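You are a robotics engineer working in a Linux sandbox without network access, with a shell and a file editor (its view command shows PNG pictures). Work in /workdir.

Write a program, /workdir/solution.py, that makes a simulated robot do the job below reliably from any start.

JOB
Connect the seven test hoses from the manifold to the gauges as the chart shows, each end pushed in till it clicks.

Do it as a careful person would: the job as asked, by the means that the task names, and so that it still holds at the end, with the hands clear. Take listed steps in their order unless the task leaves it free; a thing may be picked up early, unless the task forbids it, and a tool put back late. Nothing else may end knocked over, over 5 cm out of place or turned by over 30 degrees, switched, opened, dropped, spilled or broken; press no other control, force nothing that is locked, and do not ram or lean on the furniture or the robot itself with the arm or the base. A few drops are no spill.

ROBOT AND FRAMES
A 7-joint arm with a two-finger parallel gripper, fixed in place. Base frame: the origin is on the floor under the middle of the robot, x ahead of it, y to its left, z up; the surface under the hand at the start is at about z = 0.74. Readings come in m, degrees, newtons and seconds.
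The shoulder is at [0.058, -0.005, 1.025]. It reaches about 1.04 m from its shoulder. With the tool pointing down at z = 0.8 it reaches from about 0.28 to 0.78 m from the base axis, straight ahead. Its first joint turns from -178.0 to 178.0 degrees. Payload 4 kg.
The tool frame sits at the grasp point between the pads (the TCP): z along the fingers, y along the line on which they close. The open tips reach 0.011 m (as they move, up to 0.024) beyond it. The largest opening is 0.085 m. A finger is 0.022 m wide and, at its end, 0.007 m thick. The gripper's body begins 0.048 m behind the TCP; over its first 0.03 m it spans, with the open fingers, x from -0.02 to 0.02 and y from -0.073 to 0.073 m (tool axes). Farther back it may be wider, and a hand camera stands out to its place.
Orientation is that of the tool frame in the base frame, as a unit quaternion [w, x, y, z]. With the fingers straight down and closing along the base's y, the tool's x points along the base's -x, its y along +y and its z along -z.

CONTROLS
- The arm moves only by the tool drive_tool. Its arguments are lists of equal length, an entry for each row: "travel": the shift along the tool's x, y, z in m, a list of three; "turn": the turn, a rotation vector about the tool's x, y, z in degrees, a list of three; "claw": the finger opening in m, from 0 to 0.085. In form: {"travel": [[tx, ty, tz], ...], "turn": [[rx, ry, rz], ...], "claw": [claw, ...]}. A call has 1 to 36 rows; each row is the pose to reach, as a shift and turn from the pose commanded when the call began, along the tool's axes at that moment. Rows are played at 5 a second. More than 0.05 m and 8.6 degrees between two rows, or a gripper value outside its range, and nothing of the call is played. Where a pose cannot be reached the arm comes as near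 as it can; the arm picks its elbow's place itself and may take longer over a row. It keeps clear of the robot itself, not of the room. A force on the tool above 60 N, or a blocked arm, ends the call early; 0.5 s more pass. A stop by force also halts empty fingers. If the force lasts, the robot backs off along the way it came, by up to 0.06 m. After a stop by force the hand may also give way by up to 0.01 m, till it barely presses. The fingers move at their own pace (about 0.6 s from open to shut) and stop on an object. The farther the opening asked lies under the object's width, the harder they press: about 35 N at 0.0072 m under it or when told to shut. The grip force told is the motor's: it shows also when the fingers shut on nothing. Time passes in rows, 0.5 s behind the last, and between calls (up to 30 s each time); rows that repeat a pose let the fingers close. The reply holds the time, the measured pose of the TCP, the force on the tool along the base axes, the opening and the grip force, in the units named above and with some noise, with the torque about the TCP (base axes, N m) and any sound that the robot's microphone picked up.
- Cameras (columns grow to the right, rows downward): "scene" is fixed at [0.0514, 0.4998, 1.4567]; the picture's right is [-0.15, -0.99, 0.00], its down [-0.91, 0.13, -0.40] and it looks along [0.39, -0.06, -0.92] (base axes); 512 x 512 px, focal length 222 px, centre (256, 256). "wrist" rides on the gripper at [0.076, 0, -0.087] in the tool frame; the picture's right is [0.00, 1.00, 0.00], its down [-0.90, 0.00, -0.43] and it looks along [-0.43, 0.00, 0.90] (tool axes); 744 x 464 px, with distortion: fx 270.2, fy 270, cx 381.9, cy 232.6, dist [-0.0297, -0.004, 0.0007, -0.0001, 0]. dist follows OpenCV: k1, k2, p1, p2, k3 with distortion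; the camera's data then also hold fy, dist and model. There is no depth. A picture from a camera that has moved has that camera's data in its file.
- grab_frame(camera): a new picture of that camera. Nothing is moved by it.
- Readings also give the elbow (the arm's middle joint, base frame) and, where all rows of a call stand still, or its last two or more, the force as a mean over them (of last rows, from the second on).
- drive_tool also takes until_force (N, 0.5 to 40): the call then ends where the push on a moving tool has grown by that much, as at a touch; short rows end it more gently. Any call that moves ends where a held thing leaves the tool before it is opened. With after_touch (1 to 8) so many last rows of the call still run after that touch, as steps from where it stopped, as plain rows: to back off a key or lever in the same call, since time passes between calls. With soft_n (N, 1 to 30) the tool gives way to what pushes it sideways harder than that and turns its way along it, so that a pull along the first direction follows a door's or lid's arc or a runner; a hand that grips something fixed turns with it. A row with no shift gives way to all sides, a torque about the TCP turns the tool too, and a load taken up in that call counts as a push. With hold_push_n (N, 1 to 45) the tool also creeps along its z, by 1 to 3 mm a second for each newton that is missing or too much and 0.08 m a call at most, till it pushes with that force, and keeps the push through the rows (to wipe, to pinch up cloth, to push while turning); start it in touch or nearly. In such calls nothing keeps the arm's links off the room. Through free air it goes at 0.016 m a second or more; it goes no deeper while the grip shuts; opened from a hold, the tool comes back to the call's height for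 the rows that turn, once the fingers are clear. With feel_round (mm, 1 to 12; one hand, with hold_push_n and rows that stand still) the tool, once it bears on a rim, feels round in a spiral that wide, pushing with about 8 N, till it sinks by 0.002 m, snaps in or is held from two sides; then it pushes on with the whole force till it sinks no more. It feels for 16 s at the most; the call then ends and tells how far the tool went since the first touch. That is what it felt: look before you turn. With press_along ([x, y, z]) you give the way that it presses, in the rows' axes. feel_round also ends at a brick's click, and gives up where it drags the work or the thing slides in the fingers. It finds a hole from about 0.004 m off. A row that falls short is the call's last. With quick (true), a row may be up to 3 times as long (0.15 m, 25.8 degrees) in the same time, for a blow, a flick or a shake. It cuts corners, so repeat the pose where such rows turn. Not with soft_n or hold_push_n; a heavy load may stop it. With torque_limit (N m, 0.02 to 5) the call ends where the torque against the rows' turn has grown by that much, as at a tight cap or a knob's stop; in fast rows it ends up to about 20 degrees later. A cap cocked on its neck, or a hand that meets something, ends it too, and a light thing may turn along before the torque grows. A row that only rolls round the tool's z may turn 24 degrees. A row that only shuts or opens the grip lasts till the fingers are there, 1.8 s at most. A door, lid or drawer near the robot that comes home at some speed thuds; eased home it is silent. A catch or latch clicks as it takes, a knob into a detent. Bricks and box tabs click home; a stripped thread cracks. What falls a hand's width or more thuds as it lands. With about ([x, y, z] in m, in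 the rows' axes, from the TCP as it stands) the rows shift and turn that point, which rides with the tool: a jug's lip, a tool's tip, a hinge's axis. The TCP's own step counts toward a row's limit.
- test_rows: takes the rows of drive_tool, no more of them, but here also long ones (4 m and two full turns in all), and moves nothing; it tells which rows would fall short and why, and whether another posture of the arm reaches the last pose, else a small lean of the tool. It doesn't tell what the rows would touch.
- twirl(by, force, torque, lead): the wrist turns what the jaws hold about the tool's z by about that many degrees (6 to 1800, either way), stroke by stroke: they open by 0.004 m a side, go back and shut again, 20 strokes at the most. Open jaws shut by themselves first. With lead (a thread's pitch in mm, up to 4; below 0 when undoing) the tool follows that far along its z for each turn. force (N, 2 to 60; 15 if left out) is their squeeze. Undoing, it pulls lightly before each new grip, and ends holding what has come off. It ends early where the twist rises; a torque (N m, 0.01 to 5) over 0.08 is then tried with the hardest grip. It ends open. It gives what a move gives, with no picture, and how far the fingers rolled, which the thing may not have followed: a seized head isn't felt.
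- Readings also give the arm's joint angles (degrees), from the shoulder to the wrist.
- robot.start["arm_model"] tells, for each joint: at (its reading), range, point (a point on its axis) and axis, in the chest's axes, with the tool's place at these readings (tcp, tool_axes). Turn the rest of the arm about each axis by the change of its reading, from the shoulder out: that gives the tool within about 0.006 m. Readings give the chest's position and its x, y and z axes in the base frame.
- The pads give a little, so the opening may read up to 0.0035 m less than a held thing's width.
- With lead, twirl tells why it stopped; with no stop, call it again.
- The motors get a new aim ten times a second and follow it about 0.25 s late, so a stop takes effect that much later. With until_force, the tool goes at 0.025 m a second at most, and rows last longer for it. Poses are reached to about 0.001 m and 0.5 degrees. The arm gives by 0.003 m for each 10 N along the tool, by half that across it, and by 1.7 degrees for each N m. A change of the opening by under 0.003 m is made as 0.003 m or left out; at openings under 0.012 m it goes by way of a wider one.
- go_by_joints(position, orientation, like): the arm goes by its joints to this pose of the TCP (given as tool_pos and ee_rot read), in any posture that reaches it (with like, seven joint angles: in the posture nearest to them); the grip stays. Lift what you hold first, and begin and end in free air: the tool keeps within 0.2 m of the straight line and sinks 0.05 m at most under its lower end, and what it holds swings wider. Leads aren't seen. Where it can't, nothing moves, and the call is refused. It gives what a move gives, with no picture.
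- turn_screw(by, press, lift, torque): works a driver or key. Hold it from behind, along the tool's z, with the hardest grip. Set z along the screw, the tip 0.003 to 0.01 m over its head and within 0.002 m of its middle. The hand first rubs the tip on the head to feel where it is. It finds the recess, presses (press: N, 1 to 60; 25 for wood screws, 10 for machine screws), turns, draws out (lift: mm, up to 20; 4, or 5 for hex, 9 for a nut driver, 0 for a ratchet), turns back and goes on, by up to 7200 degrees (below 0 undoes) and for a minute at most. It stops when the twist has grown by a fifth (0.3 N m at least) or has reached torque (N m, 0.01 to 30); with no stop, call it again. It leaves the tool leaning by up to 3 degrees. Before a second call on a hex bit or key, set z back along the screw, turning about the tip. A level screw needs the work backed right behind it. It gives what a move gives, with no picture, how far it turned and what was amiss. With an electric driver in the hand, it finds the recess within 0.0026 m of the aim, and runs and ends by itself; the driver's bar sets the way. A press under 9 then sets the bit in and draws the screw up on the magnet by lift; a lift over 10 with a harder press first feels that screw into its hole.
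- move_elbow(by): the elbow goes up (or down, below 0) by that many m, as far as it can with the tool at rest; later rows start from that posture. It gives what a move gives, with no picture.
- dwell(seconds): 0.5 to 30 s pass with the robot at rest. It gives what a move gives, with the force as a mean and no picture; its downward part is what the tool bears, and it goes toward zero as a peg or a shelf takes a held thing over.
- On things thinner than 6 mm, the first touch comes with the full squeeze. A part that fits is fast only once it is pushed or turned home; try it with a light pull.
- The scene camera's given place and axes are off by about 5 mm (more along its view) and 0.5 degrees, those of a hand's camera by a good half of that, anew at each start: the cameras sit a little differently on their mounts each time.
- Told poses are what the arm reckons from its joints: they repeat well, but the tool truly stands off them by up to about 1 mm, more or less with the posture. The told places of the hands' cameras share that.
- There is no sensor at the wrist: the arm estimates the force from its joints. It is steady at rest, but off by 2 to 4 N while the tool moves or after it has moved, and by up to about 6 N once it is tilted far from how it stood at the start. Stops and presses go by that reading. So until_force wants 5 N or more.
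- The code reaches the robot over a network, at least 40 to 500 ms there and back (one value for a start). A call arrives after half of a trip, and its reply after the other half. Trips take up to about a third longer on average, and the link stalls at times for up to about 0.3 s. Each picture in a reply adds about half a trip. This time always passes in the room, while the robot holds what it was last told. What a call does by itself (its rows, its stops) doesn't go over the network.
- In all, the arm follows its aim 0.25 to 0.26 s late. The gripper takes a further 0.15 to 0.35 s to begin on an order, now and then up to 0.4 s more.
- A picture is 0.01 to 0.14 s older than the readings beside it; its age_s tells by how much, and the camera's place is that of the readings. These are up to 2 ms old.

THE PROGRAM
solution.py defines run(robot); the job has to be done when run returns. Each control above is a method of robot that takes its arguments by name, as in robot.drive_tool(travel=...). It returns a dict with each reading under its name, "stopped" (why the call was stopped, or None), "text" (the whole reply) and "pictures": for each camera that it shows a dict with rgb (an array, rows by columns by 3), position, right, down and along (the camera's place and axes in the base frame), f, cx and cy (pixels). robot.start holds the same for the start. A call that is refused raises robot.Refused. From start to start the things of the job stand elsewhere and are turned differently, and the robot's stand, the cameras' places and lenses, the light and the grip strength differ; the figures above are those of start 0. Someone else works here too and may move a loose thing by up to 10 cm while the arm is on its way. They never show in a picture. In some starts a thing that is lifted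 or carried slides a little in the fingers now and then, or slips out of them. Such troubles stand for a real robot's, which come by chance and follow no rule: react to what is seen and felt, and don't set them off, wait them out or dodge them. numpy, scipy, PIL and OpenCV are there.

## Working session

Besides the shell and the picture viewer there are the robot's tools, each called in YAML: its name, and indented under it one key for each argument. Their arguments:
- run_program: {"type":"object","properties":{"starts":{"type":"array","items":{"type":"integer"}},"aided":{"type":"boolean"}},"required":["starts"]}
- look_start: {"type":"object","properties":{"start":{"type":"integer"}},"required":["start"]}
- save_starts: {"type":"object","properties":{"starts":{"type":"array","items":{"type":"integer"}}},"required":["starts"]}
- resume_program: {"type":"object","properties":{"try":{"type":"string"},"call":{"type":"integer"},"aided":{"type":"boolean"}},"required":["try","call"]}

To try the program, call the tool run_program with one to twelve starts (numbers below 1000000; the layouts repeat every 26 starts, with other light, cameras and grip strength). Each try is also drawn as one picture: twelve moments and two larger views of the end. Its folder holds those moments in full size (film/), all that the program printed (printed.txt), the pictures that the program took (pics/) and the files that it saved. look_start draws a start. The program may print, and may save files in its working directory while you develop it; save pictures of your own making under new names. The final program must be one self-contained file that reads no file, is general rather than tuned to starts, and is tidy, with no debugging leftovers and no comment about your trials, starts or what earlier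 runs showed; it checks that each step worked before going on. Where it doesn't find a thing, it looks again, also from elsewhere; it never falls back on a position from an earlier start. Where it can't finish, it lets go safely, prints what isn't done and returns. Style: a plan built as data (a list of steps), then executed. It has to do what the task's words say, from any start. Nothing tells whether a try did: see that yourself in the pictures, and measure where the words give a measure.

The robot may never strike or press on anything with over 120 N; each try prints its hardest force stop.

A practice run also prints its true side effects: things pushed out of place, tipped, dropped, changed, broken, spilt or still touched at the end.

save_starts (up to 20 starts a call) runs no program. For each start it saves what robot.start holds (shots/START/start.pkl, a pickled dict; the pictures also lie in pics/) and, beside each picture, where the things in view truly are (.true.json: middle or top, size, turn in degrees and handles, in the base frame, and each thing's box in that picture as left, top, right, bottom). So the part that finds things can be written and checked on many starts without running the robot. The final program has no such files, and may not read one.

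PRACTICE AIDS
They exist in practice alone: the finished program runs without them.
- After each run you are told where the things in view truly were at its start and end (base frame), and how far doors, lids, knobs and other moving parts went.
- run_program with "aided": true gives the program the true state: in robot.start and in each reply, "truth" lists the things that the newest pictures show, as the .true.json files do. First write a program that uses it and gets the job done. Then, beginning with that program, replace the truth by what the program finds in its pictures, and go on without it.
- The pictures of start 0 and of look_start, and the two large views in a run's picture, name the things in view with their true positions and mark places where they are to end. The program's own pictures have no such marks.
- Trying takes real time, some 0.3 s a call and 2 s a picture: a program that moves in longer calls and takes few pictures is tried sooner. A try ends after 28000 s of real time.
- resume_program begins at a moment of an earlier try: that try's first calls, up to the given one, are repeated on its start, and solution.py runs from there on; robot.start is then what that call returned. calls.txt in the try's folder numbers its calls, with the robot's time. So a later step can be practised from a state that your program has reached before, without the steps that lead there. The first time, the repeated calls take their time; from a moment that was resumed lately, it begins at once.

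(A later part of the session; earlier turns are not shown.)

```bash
        veer = random.normal(0, 1, count) * random.choice([0.1, 0.5, 1.5], count)
        axes = tilted(heading(np.arctan2(facing[1], facing[0]) + veer), random.uniform(-0.35, 0.7, count),
                      random.normal(0, 0.25, count))
        inward = self.inward(spot)
        beyond = over(np.linalg.norm(spot - arm.joints.points[0]), 0.72)
        stray = random.normal(0, leeway, (count, 3)) + random.exponential(leeway, (count, 1)) * (inward + UP / 2)
        stray = 2 * random.random((count, 1)) ** 2 * stray + random.uniform(0, 1.5 * beyond, (count, 1)) * inward
        poses = Pose(spot + stray - axes @ arm.eye.p, axes)
        local = (region - poses.p[:, None]) @ axes
        uv = self.sight.project(self.sight.tool.p + local @ self.sight.tool.R.T)
        hidden = 1 - np.mean([self.sight.shows(uv + [0, down]) for down in (-20, 0, 20)], (0, 2))
        solid, *soft = self.room.gaps(poses, READY, self.room.others(None))
        cost = (8 * hidden + np.linalg.norm(stray, axis=1) / leeway / 2 + abs(veer) + 2 * (1 + axes[:, 2, 2])
                + np.linalg.norm(uv.mean(1) - self.sight.centre + [0, 90], axis=1) / 300)
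        cost[(solid < 0.025) | (np.min(soft, 0) < 0.025) | (self.reach(poses) > 0.72)] = np.inf
        order = np.argsort(cost)[:200]
        q, strain = self.postures(pick_out(poses, order))
        cost = cost[order] + strain + 0.3 * abs(q - arm.posture).max(1)
        for k in np.argsort(cost)[:4]:
            if np.isfinite(cost[k]):
                try:
                    self.travel(pick_out(poses, order[k]))
                    return arm.look()
                except Setback:
                    continue
        return None

    def views(self, spots, region, facing=None):
        """Pictures from those of the spots that can be reached."""
        pictures = [self.view(spot, region, facing) for spot in spots]
        return [picture for picture in pictures if picture]

    def carry(self, colour, held, places, goal, count=70):
        """Lead a held plug's tip through places to a pose, turning the hand on the way as arm and hose allow."""
        arm, room, random = self.arm, self.room, self.random
        last, strain = self.postures(stacked([goal]))
        if not np.isfinite(strain[0]):
            raise Setback("a pose is out of reach")
        shares = np.linspace(0, 1, len(places) + 1)[1:, None]
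        middle = arm.joints.forward(arm.posture + shares * (last[0] - arm.posture))[1]
        layers, costs = [], (np.zeros(1), arm.posture[None], [[]])
        for place, axes in zip(places, middle):
            size = np.linspace(0, 1, count)[:, None]
            axes = Rotation.from_rotvec(0.5 * size * random.normal(0, 1, (count, 3))).as_matrix() @ axes
            stray = size * random.normal(0, 0.06, (count, 1)) * self.inward(place) * (place[2] > TABLE + 0.15)
            poses = Pose(place + stray - axes @ tip_of(held), axes)
            q, cost = self.postures(poses)
            solid, *soft = room.gaps(poses, arm.opening, room.others(colour))
            cost += (30 * np.linalg.norm(stray, axis=1) + 60 * over(0.02, np.min(soft, 0))
                     + 6 * over(axes[:, 2, 2], -0.55) + np.where(solid < 0.008, np.inf, 0))
            for port in room.anchors(colour):
                cost += 60 * over(hose_needed(room.ferrule(port), in_base(held, poses)), 0.29)
            layers.append((poses, q, cost))
        layers.append((stacked([goal]), last, np.zeros(1)))
        totals, before, ways = np.zeros(1), arm.posture[None], [[]]
        for _, q, cost in layers:
            steps = totals + np.square(q[:, None] - before) @ [1, 1, 1, 1, 1, 2, 0.5]
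            totals, before = steps.min(1) + cost, q
            ways = [ways[parent] + [k] for k, parent in enumerate(steps.argmin(1))]
        if not np.isfinite(totals[0]):
            raise Setback("there is no way to carry a hose")
        for (poses, q, _), k in zip(layers, ways[0]):
            arm.swing(pick_out(poses, k), q[k])
            if arm.opening < 0.002:
                raise Setback("a hose slipped out of the fingers")


E
sed -i 's/        layers, costs = \[\], (np.zeros(1), arm.posture\[None\], \[\[\]\])/        layers = []/' src/g_motion.py
cat > src/h_finder.py <<'E'
# ---------------------------------------------------------------- looking for things

SURE = 2.45


class Finder:
    """Keeps the room up to date by looking at it."""

    def __init__(self, mover):
        self.arm, self.mover = mover.arm, mover

    @property
    def room(self):
        return self.mover.room

    @property
    def bench(self):
        return self.room.bench

    def find_bench(self):
        """Find the ports, and from them how the hand camera sits on its mount."""
        arm, mover = self.arm, self.mover
        mover.room = Room(spot_gauge_box(arm.look("scene"))[0])
        overview = mover.view(self.bench.world([0, 0.08, 0.38]), self.bench.ports, self.bench.ey)
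        bench, score = match_ports(overview, self.bench) if overview else (None, 0)
        if score < 0.25:
            raise Setback("the ports are not where the gauge box seemed to be")
        mover.room = Room(bench)
        spots = (((-0.1, 0.05, 0.24), (-0.7, 0.7)), ((0, 0.11, 0.22), (0, 1)), ((0.1, 0.05, 0.24), (0.7, 0.7)),
                 ((0, -0.05, 0.26), (0, 1)))
        pictures = [mover.view(bench.world(spot), bench.ports, bench.axes[:, :2] @ facing) for spot, facing in spots]
        bench, arm.mount = calibrate([overview, *filter(None, pictures)], bench)
        mover.room = Room(bench)
        table = lattice(bench.world([0, 0.05, 0]), bench.ex, bench.ey, 0.4, 0.1, 0.005)
        uv = overview.project(table[abs(bench.local(table)[..., 0]) > 0.2])
        grey = np.median(sample(overview.rgb, uv[overview.shows(uv)]), 0)
        arm.balance = arm.balance * grey.mean() / grey

    def survey(self, colours):
        """Look over the whole bench for these loose hoses."""
        bench, found = self.bench, {}
        for side in (-1, 1):
            pictures = []
            for x, y in ((0.3, -0.13), (0.18, -0.04), (0.32, 0.04), (0.18, 0.11), (0.3, 0.19))[::side]:
                strip = lattice(bench.world([side * 0.26, y, 0]), bench.ex, bench.ey, 0.16, 0.08, 0.04)
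                pictures += self.mover.views([bench.world([side * x, y, 0.27])], strip.reshape(-1, 3), bench.ey)
            for colour in colours:
                hose = find_hose(pictures, colour, bench)
                if rating(hose) > max(rating(found.get(colour)), 1.9):
                    found[colour] = hose
        self.room.hoses.update(found)
        return found

    def refresh(self, pictures, spared):
        """Find again those loose hoses that the pictures no longer show where they were."""
        for colour, hose in list(self.room.hoses.items()):
            if colour != spared and not self.room.anchors(colour):
                seen = np.sum([picture.shows(picture.project(hose.points)) for picture in pictures], 0) > 1
                match = hose_match(pictures, colour, hose.points, unit(np.gradient(hose.points, axis=0)))
                if seen.sum() > 15 and (match[seen] < 0.2).mean() > 0.35:
                    hose = find_hose(pictures, colour, self.bench)
                    if rating(hose) > 2.1:
                        self.room.hoses[colour] = hose

    def look_around(self, middle, region, facing, height, radius, count):
        """Pictures of a region from spots on a ring above its middle."""
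        angles = np.arctan2(facing[1], facing[0]) + np.pi / 2 + np.arange(count) * 2 * np.pi / count
        return self.mover.views([*(middle * [1, 1, 0] + (TABLE + height) * UP + radius * heading(angles))], region, facing)

    def locate_loose(self, colour):
        """Find a loose hose where it was last known, else anywhere. Gives the pictures that show it."""
        for height in (0.2, 0.3, None, 0.2):
            hose = self.room.hoses.get(colour)
            if height is None:
                self.survey([colour])
            elif hose:
                tips = [tip_of(plug) for plug in hose.plugs]
                middle = np.mean([*tips, hose.points.mean(0)], 0)
                facing = unit(sum(plug.way for plug in hose.plugs) + self.bench.ey * 0.7)
                pictures = self.look_around(middle, np.vstack([hose.points[::8], *tips * 3]), facing, height,
                                            0.4 * height, 2 if height < 0.25 else 3)
                hose = find_hose(pictures, colour, self.bench)
                if rating(hose) > SURE:
                    self.room.hoses[colour] = hose
                    self.refresh(pictures, colour)
                    return pictures
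        raise Setback(f"the {colour} hose was not found")

    def locate_free_end(self, colour, port):
        """Follow a hose from its seated end to its other plug. Gives the pictures that show it."""
        bench, room, top = self.bench, self.room, self.bench.ports[port]
        end = room.hoses[colour].points[-1]
        away = unit((end - top) * [1, 1, 0])
        side = np.cross(UP, away)
        region = np.array([end + along * away + beside * side for along in (-0.08, 0, 0.08) for beside in (-0.07, 0.07)]
                          + [top, top + 0.12 * UP, (top + end) / 2 + 0.1 * UP])
        level = (TABLE - end[2]) * UP + end
        pictures = self.mover.views([level - 0.05 * away + 0.28 * UP + 0.09 * k * side for k in (-1, 1)], region, bench.ey)
        for attempt in range(4):
            hose = follow_hose(pictures, colour, room.seated_plug(port), 0.3)
            plugs = hose.plugs[1:] + [plug for plug in find_plugs(pictures, colour, bench)
                                      if np.linalg.norm(plug.centre - top) < 0.39]
            plug = max(plugs, key=lambda plug: plug.score, default=Plug(end, away, 0))
            if plug.score > 0.55:
                if np.linalg.norm(hose.points[-5:] - plug.centre, axis=1).min() > 0.04:
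                    hose = follow_hose(pictures, colour, plug, 0.3)
                room.hoses[colour] = Hose(hose.points, hose.seen, [plug])
                self.refresh(pictures, colour)
                return pictures
            middle = plug.centre if attempt == 0 and plug.score > 0.4 else top + 0.14 * heading(attempt * 2.1 + bench.yaw)
            region = lattice(middle, bench.ex, bench.ey, 0.08, 0.08, 0.08).reshape(-1, 3)
            pictures = pictures[-4:] + self.look_around(middle, region, bench.ey, 0.22 if attempt == 0 else 0.36, 0.09, 2)
        raise Setback(f"the free end of the {colour} hose was not found")

    def locate(self, colour):
        ports = self.room.anchors(colour)
        return self.locate_free_end(colour, ports[0]) if ports else self.locate_loose(colour)


E
python3 - <<'E'
s=open('/workdir/src/e1_hose.py').read()
a=s.index('def rating'); 
s=s[:a]+'''def rating(hose):
    """How sure a found hose is: about 3 for a true one."""
    return 2 * hose.seen.mean() + sum(plug.score for plug in hose.plugs) if hose else 0.0


def find_plugs(pictures, colour, bench):
    """The likeliest plugs of this colour that lie anywhere on the bench."""
    grid = lattice(bench.world([0, 0.05, 0]), bench.ex, bench.ey, 0.6, 0.33, 0.0025).reshape(-1, 3)
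    grid[:, 2] = bench.surface(grid)
    grid = np.vstack([grid + height * UP for height in (0.005, 0.012, 0.02)])
    tint, seen = np.zeros((2, len(grid)))
    for picture in pictures:
        uv = picture.project(grid)
        tint, seen = tint + sample(picture.tint(colour) * picture.clear, uv), seen + picture.shows(uv)
    grid = grid[(tint > 0.35 * (0.5 + seen)) & (seen > 1)]
    ways = heading(np.radians(np.arange(0, 360, 15.0)))
    points, ways = np.repeat(grid, len(ways), 0), np.tile(ways, (len(grid), 1))
    ways = unit(ways - over(points[:, 2] - bench.surface(points), 0.007)[:, None] / 0.04 * UP)
    for back in (0, 0.007, 0.014):
        if len(points):
            keep = hose_match(pictures, colour, points - back * ways, ways) > 0.25
            points, ways = points[keep], ways[keep]
    plugs = best_plugs(pictures, colour, points + 0.028 * ways + 0.001 * UP, ways, 5) if len(points) else []
    return [plug for plug in plugs if plug.score > 0.42]


def find_hose(pictures, colour, bench):
    """A loose hose of this colour anywhere on the bench, or None."""
    hoses = [follow_hose(pictures, colour, plug, 0.012) for plug in find_plugs(pictures, colour, bench)[:3]]
    return max(hoses, key=rating, default=None)


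'''
open('/workdir/src/e1_hose.py','w').write(s)
E
rm src/h_job.py
cat > src/i_hands.py <<'E'
# ---------------------------------------------------------------- handling hoses

Choice = namedtuple("Choice", "cost handle grasp")
CARRY_HEIGHT = 0.33
LANE = -0.085


class Handler:
    """Picks hoses up, carries them and lays them down."""

    def __init__(self, mover):
        self.arm, self.mover, self.random = mover.arm, mover, mover.random
        self.colour = self.held = None

    @property
    def room(self):
        return self.mover.room

    @property
    def bench(self):
        return self.room.bench

    def grasp_costs(self, poses, claw, hoses, floor=0.001):
        """What speaks against coming down to tool poses and shutting the fingers there."""
        cost = np.full(len(poses.p), np.inf)
        fits = (self.room.gaps(poses, claw, [])[0] > floor) & (self.mover.reach(poses) < 0.73) & (poses.R[:, 2, 2] < -0.3)
        if fits.any():
            poses = pick_out(poses, fits)
            stages = [(0, claw), (0, claw - 0.01), (0.012, claw), (0.03, claw), (0.06, claw)]
            solid, fingers, body = np.min([self.room.gaps(shifted(poses, rise * UP), opening, hoses)
                                           for rise, opening in stages], 0)
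            strain = np.maximum(*(self.mover.postures(shifted(poses, rise * UP))[1] for rise in (0, 0.06)))
            cost[fits] = (np.where(solid > floor, strain, np.inf) + 500 * over(0.004, fingers) + 80 * over(0.005, body)
                          + 3 * abs(poses.R[:, 2, 1]))
        return cost

    def best_grasp(self, colour, handles, tilts, rolls, depths, claws, flips, chance):
        best = Choice(np.inf, None, None)
        for handle in handles:
            hoses = self.room.others(colour) + [without(self.room.hoses[colour], handle)]
            for claw in claws:
                grasps = Grasp(*combinations(np.radians(tilts), np.radians(rolls), depths, claw, flips))
                cost = (self.grasp_costs(grasp_pose(handle, grasps), claw, hoses, 0.001 * (handle.score > 0))
                        + 300 * over(0.006, grasps.depth) + 20 * (max(depths) - grasps.depth) + 60 * (claws[0] - claw)
                        + abs(grasps.tilt - np.radians(tilts[0])) * (6 if len(flips) == 1 else 0.5)
                        + chance * self.random.random())
                k = cost.argmin()
                best = min(best, Choice(cost[k], handle, Grasp(*(values[k] for values in grasps))), key=lambda c: c.cost)
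        return best

    def plugging_grasp(self, colour, chance):
        """The best grasp that leaves a plug's nose free and in the camera's view."""
        plugs = [plug for plug in self.room.hoses[colour].plugs if plug.score > 0.5]
        rolls = [0, -5, 5, *range(10, 351, 10)]
        return self.best_grasp(colour, plugs, (50, 46, 55), rolls, (0.004, 0.0058, 0.008, 0.01), (0.028, 0.023), [1], chance)

    def moving_grasp(self, colour, chance):
        """The best grasp of any kind: on a plug, or else on the hose itself."""
        hose = self.room.hoses[colour]
        plugs = [plug for plug in hose.plugs if plug.score > 0.5]
        tilts = (0, 20, -20, 40, -40)
        best = self.best_grasp(colour, plugs, tilts, (0, -10, 10, -30, 30), (0.003, 0.006), (0.028, 0.023), [1, -1], chance)
        if best.cost > 2.5:
            points, ways = hose.points.copy(), unit(np.gradient(hose.points, axis=0))
            points[:, 2] = np.maximum(points[:, 2], TABLE + 0.003)
            stretches = [Plug(points[k], ways[k], 0) for k in range(3, len(points) - 8, 3) if hose.seen[k - 2:k + 3].min() > 0.35
                         and all(np.linalg.norm(points[k] - self.room.ferrule(port)) > 0.12 for port in self.room.anchors(colour))]
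            other = self.best_grasp(colour, stretches, tilts, [0], (0.002, 0.006), [0.02], [1, -1], chance)
            best = min(best, other, key=lambda choice: choice.cost)
        return best

    def pick(self, colour, choice, pictures):
        """Take a hose as chosen, after a last look at it, and lift it a little."""
        arm, (_, handle, grasp) = self.arm, choice
        is_plug = handle.score > 0
        self.mover.travel(shifted(grasp_pose(handle, grasp), 0.06 * UP))
        picture = arm.look()
        arm.aim = picture.tool
        if is_plug:
            handle = fit_plug(pictures + [picture], colour, handle, 0.5, 300)
            in_view = picture.shows(picture.project(handle.centre + np.outer([-0.03, 0, 0.02], handle.way))).all()
            if in_view and fit_plug([picture], colour, handle, 0.15).score < 0.55 * handle.score:
                raise Setback(f"the {colour} plug is no longer where it was")
        pose = grasp_pose(handle, grasp)
        pose = shifted(pose, over(0.001, self.room.gaps(stacked([pose]), grasp.claw, [])[0][0]) * UP)
        arm.move(shifted(pose, 0.02 * UP), claw=grasp.claw)
        if arm.lower(0.02 if is_plug else 0.022, 8, 0.004) and arm.pose.p[2] > pose.p[2] + 0.003:
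            raise Setback("the fingers came down on something")
        held = in_tool(handle, arm.pose)
        arm.move(claw=0, rest=1)
        if not (0.0125 < arm.opening < 0.0195 if is_plug else 0.001 < arm.opening < 0.006):
            raise Setback(f"the fingers did not get hold of the {colour} hose")
        self.colour, self.held = colour, held
        arm.move(shifted(arm.aim, 0.06 * UP))

    def route(self, goal, trail):
        """Places for the held end on its way to a goal, around the standing hoses (bench frame).

        A loose hose is lifted till it hangs, and comes down trailing its other end from the trail's end.
        """
        bench, anchors = self.bench, self.room.anchors(self.colour)
        here = bench.local(tip_of(in_base(self.held, self.arm.pose)))
        if anchors:
            root = bench.local(bench.ports[anchors[0]])
            def outward(end):
                if abs(end[0]) < 0.19 and end[1] > -0.03:
                    return [[*end[:2], 0.18], [*(0.35 * root + 0.65 * end)[:2], 0.255], [root[0], -0.02, 0.275]]
                return [[*(0.25 * root + 0.75 * end)[:1], end[1] if end[1] > 0 else min(end[1], LANE), 0.16],
                        [*(0.6 * root + 0.4 * end)[:1], min(end[1], -0.06) if end[1] < 0 else 0, 0.245]]
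            places = outward(here) + outward(goal)[::-1]
        else:
            side = np.sign(here[0])
            places = [[*here[:2], 0.19], [side * max(abs(here[0]), 0.25), 0.7 * here[1], CARRY_HEIGHT]]
            if side * trail[0] < 0.2:
                places += [[side * 0.24, LANE, CARRY_HEIGHT], [0, LANE - 0.02, CARRY_HEIGHT]]
            places += [[*trail[:2], 0.29], [*(0.7 * trail + 0.3 * goal)[:1], trail[1], 0.19],
                       [*(0.25 * trail + 0.75 * goal)[:1], min(trail[1], goal[1]), 0.13]]
        return bench.world(places)

    def carry(self, goal, trail=None):
        bench = self.bench
        places = self.route(bench.local(tip_of(in_base(self.held, goal))), None if trail is None else bench.local(trail))
        self.mover.carry(self.colour, self.held, places, goal)

    def resting_place(self, soon):
        """A pose in which to lay the held end down so that it can be taken well, and where its hose will trail."""
        bench, room, anchors = self.bench, self.room, self.room.anchors(self.colour)
        x, y, angle = combinations(np.arange(-0.4, 0.41, 0.04), np.arange(-0.1, 0.17, 0.03), np.radians(np.arange(0, 360, 15)))
        plugs = Plug(bench.world(np.c_[x, y, np.full(len(x), 0.0075)]), heading(angle + bench.yaw - np.pi / 2), 1)
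        lines = plugs.centre[:, None] + np.linspace(0.02, -0.1 if anchors else -0.26, 12)[:, None] * plugs.way[:, None]
        local = bench.local(lines)
        cost = 30 * over(0.05, hose_gap(lines, room.others(self.colour))).mean(1) + 2 * abs(np.sin(angle))
        cost += 2 * np.linalg.norm(plugs.centre - self.arm.pose.p, axis=1) + (0 if soon else 15 * over(0.06, local[..., 1]).mean(1))
        cost[(room.solid_gap(lines + 0.025 * UP).min(1) < 0.03) | (local[..., 1].min(1) < TABLE_EDGE + 0.05)
             | (abs(local[..., 0]).max(1) > 0.52) | ((abs(x) < 0.22) & (y > -0.06))] = np.inf
        for port in anchors:
            span = (plugs.centre - bench.ports[port]) * [1, 1, 0]
            cost += 30 * abs(np.linalg.norm(span, axis=1) - 0.25) + 10 * (1 - dot(unit(span), plugs.way))
        order = np.argsort(cost)[:120]
        plugs = Plug(plugs.centre[order], plugs.way[order], 1)
        poses = holding(self.held, tip_of(plugs) + 0.004 * UP, plugs.way, UP)
        cost = (cost[order] + self.grasp_costs(poses, 0.028, room.others(self.colour)) + self.grasp_costs(
            grasp_pose(plugs, Grasp(np.radians(50), 0, 0.0058, 0.028, 1)), 0.028, room.others(self.colour)))
        k = cost.argmin()
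        if not np.isfinite(cost[k]):
            raise Setback("there is no place to lay a hose down")
        return pick_out(poses, k), lines[order[k]]

    def lay_down(self, soon):
        """Lay the held hose down in a free place, to be plugged in soon or later."""
        pose, line = self.resting_place(soon)
        self.carry(shifted(pose, 0.04 * UP), line[-1])
        self.arm.lower(0.043, 6, 0.005)
        self.room.hoses[self.colour] = Hose(np.linspace(line[-1], line[1], 40), None, [in_base(self.held, pose)])
        self.let_go()
        self.arm.move(shifted(self.arm.aim, 0.06 * UP))

    def let_go(self, claw=READY):
        self.arm.move(claw=claw, rest=1)
        self.colour = self.held = None


E
cat > src/j_plugger.py <<'E'
# ---------------------------------------------------------------- plugging in

class Plugger(Handler):
    """Brings held plugs into ports and pushes them home."""

    def lean_costs(self, port, leans):
        """What speaks against the hand leaning these ways at a port."""
        top, hoses = self.bench.ports[port], self.room.others(self.colour)
        cost, gaps = np.zeros(len(leans)), []
        for held, depth in ((self.held, 0.007), (self.held, -0.05), (pushing_grip(), 0.012)):
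            poses = holding(held, top - depth * UP, -UP, leans)
            cost = np.maximum(cost, self.mover.postures(poses)[1])
            gaps.append(self.room.gaps(poses, 0.02, hoses))
        solid, fingers, body = np.min(gaps, 0)
        return cost + 600 * over(0.004, solid) + 200 * over(0.005, fingers) + 70 * over(0.02, body)

    def trail_cost(self, port, side):
        """What speaks against leaving the other end on this side, in front of the manifold's row."""
        bench, hoses = self.bench, self.room.others(self.colour)
        x = bench.local(bench.ports[port])[0]
        zone = lattice(bench.world([x + side * 0.27, LANE, 0.005]), bench.ex, bench.ey, 0.08, 0.04, 0.02)
        plug = Plug(bench.world([[x + side * 0.27, LANE, 0.008]]), unit(side * bench.ex - 0.25 * bench.ey)[None], 1)
        standing = [hose for hose in hoses if not hose.plugs]
        taking = self.grasp_costs(grasp_pose(plug, Grasp(np.radians(50), 0, 0.0058, 0.028, 1)), 0.028, standing)[0]
        return 5 * (hose_gap(zone, hoses) < 0.015).mean() + min(taking, 4)

    def bring(self, port):
        """Carry the held plug to above a port. Gives the way the hand leans, and where the other end was left."""
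        bench, top = self.bench, self.bench.ports[port]
        leans = heading(bench.yaw + np.radians(np.arange(80, 281, 10)))
        cost, trail = self.lean_costs(port, leans), None
        if not self.room.anchors(self.colour):
            now = np.sign(bench.local(self.arm.pose.p)[0])
            costs = {side: cost + self.trail_cost(port, side) + 0.6 * (side != now) + 1.5 * over(side * leans @ bench.ex, -0.5)
                     for side in (-1, 1)}
            side = min(costs, key=lambda side: costs[side].min())
            cost, trail = costs[side], bench.world([bench.local(top)[0] + side * 0.33, LANE, 0])
        if cost.min() > 12:
            raise Setback(f"the hand has no room at port {PORTS[port]}")
        lean = leans[cost.argmin()]
        self.carry(holding(self.held, top + 0.05 * UP, -UP, lean), None if trail is None else trail + 0.04 * lean)
        return lean, trail

    def line_up(self, port, lean, height):
        """Hold the plug upright over a port, by what the camera shows of it in the fingers."""
        arm = self.arm
        picture = arm.look()
        self.held = fit_held([picture], self.held, HEXAGON)
        if arm.opening < 0.0125 or self.held.score < 0.4:
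            raise Setback("the plug is no longer held well")
        arm.aim = picture.tool
        arm.move(holding(self.held, self.bench.ports[port] + height * UP, -UP, lean), step=0.01, degrees=4, rest=1)

    def depth(self, port, held):
        return (self.bench.ports[port] - tip_of(in_base(held, self.arm.pose)))[2]

    def enter(self, port, lean):
        """Feel for the hole with the plug's tip, always at the likeliest spot that is left."""
        arm, top = self.arm, self.bench.ports[port]
        arm.move(holding(self.held, top + 0.012 * UP, -UP, lean), step=0.015)
        self.line_up(port, lean, 0.005)
        step, side = 0.00025, np.cross(UP, lean)
        spots = lattice(np.zeros(3), lean, side, 0.007, 0.004, step)
        for spread in (1.0, 1.4, 2.0, 2.5):
            self.line_up(port, lean, 0.003)
            belief = np.exp(-0.5 * ((spots @ lean / 0.0016) ** 2 + (spots @ side / 0.0005) ** 2) / spread ** 2)
            for _ in range(round(4 * spread)):
                spot = spots.reshape(-1, 3)[ndimage.gaussian_filter(belief, 0.0006 / step).argmax()]
                arm.move(holding(self.held, top + spot + 0.003 * UP, -UP, lean), rest=1)
                arm.lower(0.009, 5, 0.0012)
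                if 0.0008 < self.depth(port, self.held) < 0.003:
                    arm.lower(0.004, 8, 0.001)
                if self.depth(port, self.held) > 0.0028:
                    way = self.held.way - arm.aim.R.T @ spot / (0.025 - HEXAGON)
                    self.held = Plug(self.held.centre + HEXAGON * (self.held.way - unit(way)), unit(way), self.held.score)
                    return
                belief *= 1 - 0.9 * np.exp(-0.5 * (np.linalg.norm(spots - spot, axis=-1) / 0.0008) ** 4)
                arm.move(shifted(arm.aim, (0.003 + self.depth(port, self.held)) * UP))
            arm.move(shifted(arm.aim, 0.002 * UP), rest=1)
        raise Setback(f"the plug did not find port {PORTS[port]}")

    def push(self, port, held, lean, force, offsets, enough=1.0):
        """Press a plug down its port while the hand is kept over it, at one offset after another, till it clicks."""
        arm, clicks = self.arm, self.arm.clicks
        line = holding(held, self.bench.ports[port] - self.depth(port, held) * UP, -UP, lean)
        arm.move(line, degrees=2, rest=2)
        unloaded, sunk, drift, offsets = arm.force[2], 0.0, np.zeros(3), list(offsets)
        for _ in range(10 + 3 * len(offsets)):
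            load = arm.force[2] - unloaded
            if arm.clicks > clicks or self.depth(port, held) > enough:
                break
            astray = (line.p + offsets[0] - arm.pose.p) * [1, 1, 0]
            if load > force - 2 and np.linalg.norm(astray) < 0.0008:
                offsets.pop(0)
                if not offsets:
                    break
                astray = (line.p + offsets[0] - arm.pose.p) * [1, 1, 0]
            deeper = np.clip((force - load) / 2000, -0.002, 0.004)
            drift = (drift + 0.8 * astray) * (1 + deeper / sunk * 0.5 if sunk > 0.005 else 1)
            sunk += deeper
            arm.move(shifted(line, drift - sunk * UP), step=0.003, rest=2)
        arm.move(shifted(line, (arm.pose.p - line.p) * UP), step=0.008)
        return arm.clicks > clicks

    def seat(self, port, lean):
        """Push a plug in as far as it goes easily, then take it by the ferrule and push on its shoulder."""
        arm, top, grip = self.arm, self.bench.ports[port], pushing_grip()
        side = np.cross(UP, lean)
        if self.push(port, self.held, lean, 11, [np.zeros(3)], 0.0075):
            return
        depth = min(self.depth(port, self.held), 0.007)
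        if depth < 0.004:
            raise Setback(f"the plug sticks at the mouth of port {PORTS[port]}")
        offsets = [0.001 * (a * lean + b * side) for a, b in
                   ((0, 0), (1.5, 0), (-1.5, 0), (0, 1.3), (0, -1.3), (3, 0), (-3, 0), (4.5, 0), (-4.5, 0))]
        for force in (25, 32):
            arm.move(claw=0.022, rest=1)
            arm.move(holding(grip, top - depth * UP, -UP, lean), step=0.01)
            arm.move(claw=0, rest=1)
            self.held = grip
            if not 0.006 < arm.opening < 0.0125:
                raise Setback(f"the plug did not stay in port {PORTS[port]}")
            if self.push(port, grip, lean, force, offsets):
                return
        raise Setback(f"the plug did not click in port {PORTS[port]}")

    def leave(self, lean):
        """Let go of a seated plug and draw the hand back from it."""
        self.let_go(0.022)
        ways = stacked([shifted(self.arm.aim, back * lean + rise * UP) for back, rise in ((0.05, 0.05), (0.035, 0.05), (0.02, 0.05), (0, 0.05))])
        self.arm.move(pick_out(ways, (self.mover.postures(ways)[1] + np.arange(4)).argmin()))
        self.arm.move(claw=READY)

    def plug_in(self, port):
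        room, colour = self.room, self.colour
        lean, trail = self.bring(port)
        self.enter(port, lean)
        self.seat(port, lean)
        room.seated[port] = colour
        start = room.ferrule(room.anchors(colour)[0])
        if trail is None:
            points = curve(start, 0.18 * UP, room.ferrule(port), 0.18 * UP)
        else:
            end = trail + 0.25 * (start - trail) * (self.bench.ex ** 2).sum() * [1, 1, 0] + 0.01 * UP
            points = curve(start, 0.13 * UP, end, 0.3 * (start - end))
        room.hoses[colour] = Hose(points, None, [])
        self.leave(lean)


E
cat > src/k_job.py <<'E'
# ---------------------------------------------------------------- the job

Step = namedtuple("Step", "title action tries")


class Job:
    def __init__(self, robot):
        self.arm = Arm(robot)
        self.mover = Mover(self.arm)
        self.finder = Finder(self.mover)
        self.hand = Plugger(self.mover)
        self.setbacks = 0

    @property
    def room(self):
        return self.mover.room

    def shift(self, colour, pictures, soon):
        """Move a hose to a place where it can be taken well. Tells whether it could be got hold of."""
        choice = self.hand.moving_grasp(colour, self.setbacks)
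        if choice.cost > 4 + 2 * self.setbacks:
            return False
        self.hand.pick(colour, choice, pictures)
        self.hand.lay_down(soon)
        return True

    def connect(self, colour, port):
        """Take a free plug of a hose and push it home in a port."""
        for shifts in range(3):
            if port in self.room.seated:
                return
            pictures = self.finder.locate(colour)
            choice = self.hand.plugging_grasp(colour, self.setbacks)
            if choice.cost < 3 + 2 * shifts or not self.shift(colour, pictures, True):
                if not np.isfinite(choice.cost):
                    break
                self.hand.pick(colour, choice, pictures)
                return self.hand.plug_in(port)
        raise Setback(f"no plug of the {colour} hose can be taken")

    def recover(self):
        """Get the hand free and into the open after a setback."""
        arm, hand = self.arm, self.hand
        for action in ("lay down", "open", "rise"):
            try:
                if action == "lay down" and hand.held and arm.opening > 0.002 and arm.claw == 0:
                    arm.move(shifted(arm.pose, 0.03 * UP))
                    hand.lay_down(True)
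                elif action == "open":
                    hand.let_go()
                elif action == "rise":
                    arm.move(shifted(arm.aim, over(TABLE + 0.13, arm.aim.p[2]) * UP))
            except Setback:
                continue

    def preparation(self):
        return [Step("find the bench", self.finder.find_bench, 3),
                Step("find the hoses", partial(self.finder.survey, CHART), 2)]

    def connections(self):
        order = sorted(CHART, key=lambda colour: -ENDS[colour][1])
        return [Step(f"plug the {colour} hose into {PORTS[port]}", partial(self.connect, colour, port), 5)
                for colour in order for port in ENDS[colour]]

    def perform(self, step):
        """Try a step till it has worked. Tells whether it has."""
        for self.setbacks in range(step.tries):
            try:
                step.action()
                return True
            except Setback as setback:
                print(f"{step.title}: {setback}")
                self.recover()
        return False


def run(robot):
    job = Job(robot)
    for step in job.preparation():
        if not job.perform(step):
            print(f"Not done: could not {step.title}.")
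            return
    for step in job.connections():
        if not job.perform(step):
            print(f"Not done: could not {step.title}.")
E
sed -i 's/^from collections import namedtuple/from collections import namedtuple\nfrom functools import partial/' src/a_base.py; ./mk.sh && wc -l solution.py
```

```text
1499 solution.py
```

```bash
cd /workdir && wc -l src/*.py dev/*.py && cat mk.sh lg.sh
```

```text
   119 src/a_base.py
   167 src/b_arm.py
    86 src/c_picture.py
   116 src/d_bench.py
   231 src/e1_hose.py
    45 src/e2_grasp.py
    85 src/f_room.py
   135 src/g_motion.py
   119 src/h_finder.py
   162 src/i_hands.py
   149 src/j_plugger.py
    85 src/k_job.py
    72 dev/common.py
    42 dev/hooks.py
    18 dev/lab.py
    13 dev/resume17.py
    16 dev/survey1.py
     8 dev/t.py
    13 dev/t_cal.py
    11 dev/t_held.py
    22 dev/t_hose.py
    31 dev/t_lean.py
    56 dev/t_ports.py
    24 dev/t_survey.py
    12 dev/v_black.py
    22 dev/v_hand.py
    11 dev/v_top.py
     7 dev/x1.py
   114 dev/x2.py
    13 dev/x3.py
  2004 total
#!/bin/bash
cd /workdir; if [ -z "$1" ]; then cat src/*.py > solution.py; else cat src/*.py dev/hooks.py dev/$1.py > solution.py; fi; python3 -m py_compile solution.py
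#!/bin/bash
grep -vE "PIC|keys|^[0-9]+ (drive|go_by)" $(ls -d /workdir/runs/$1*|tail -1)/log.txt | cut -c1-${2:-170}
```

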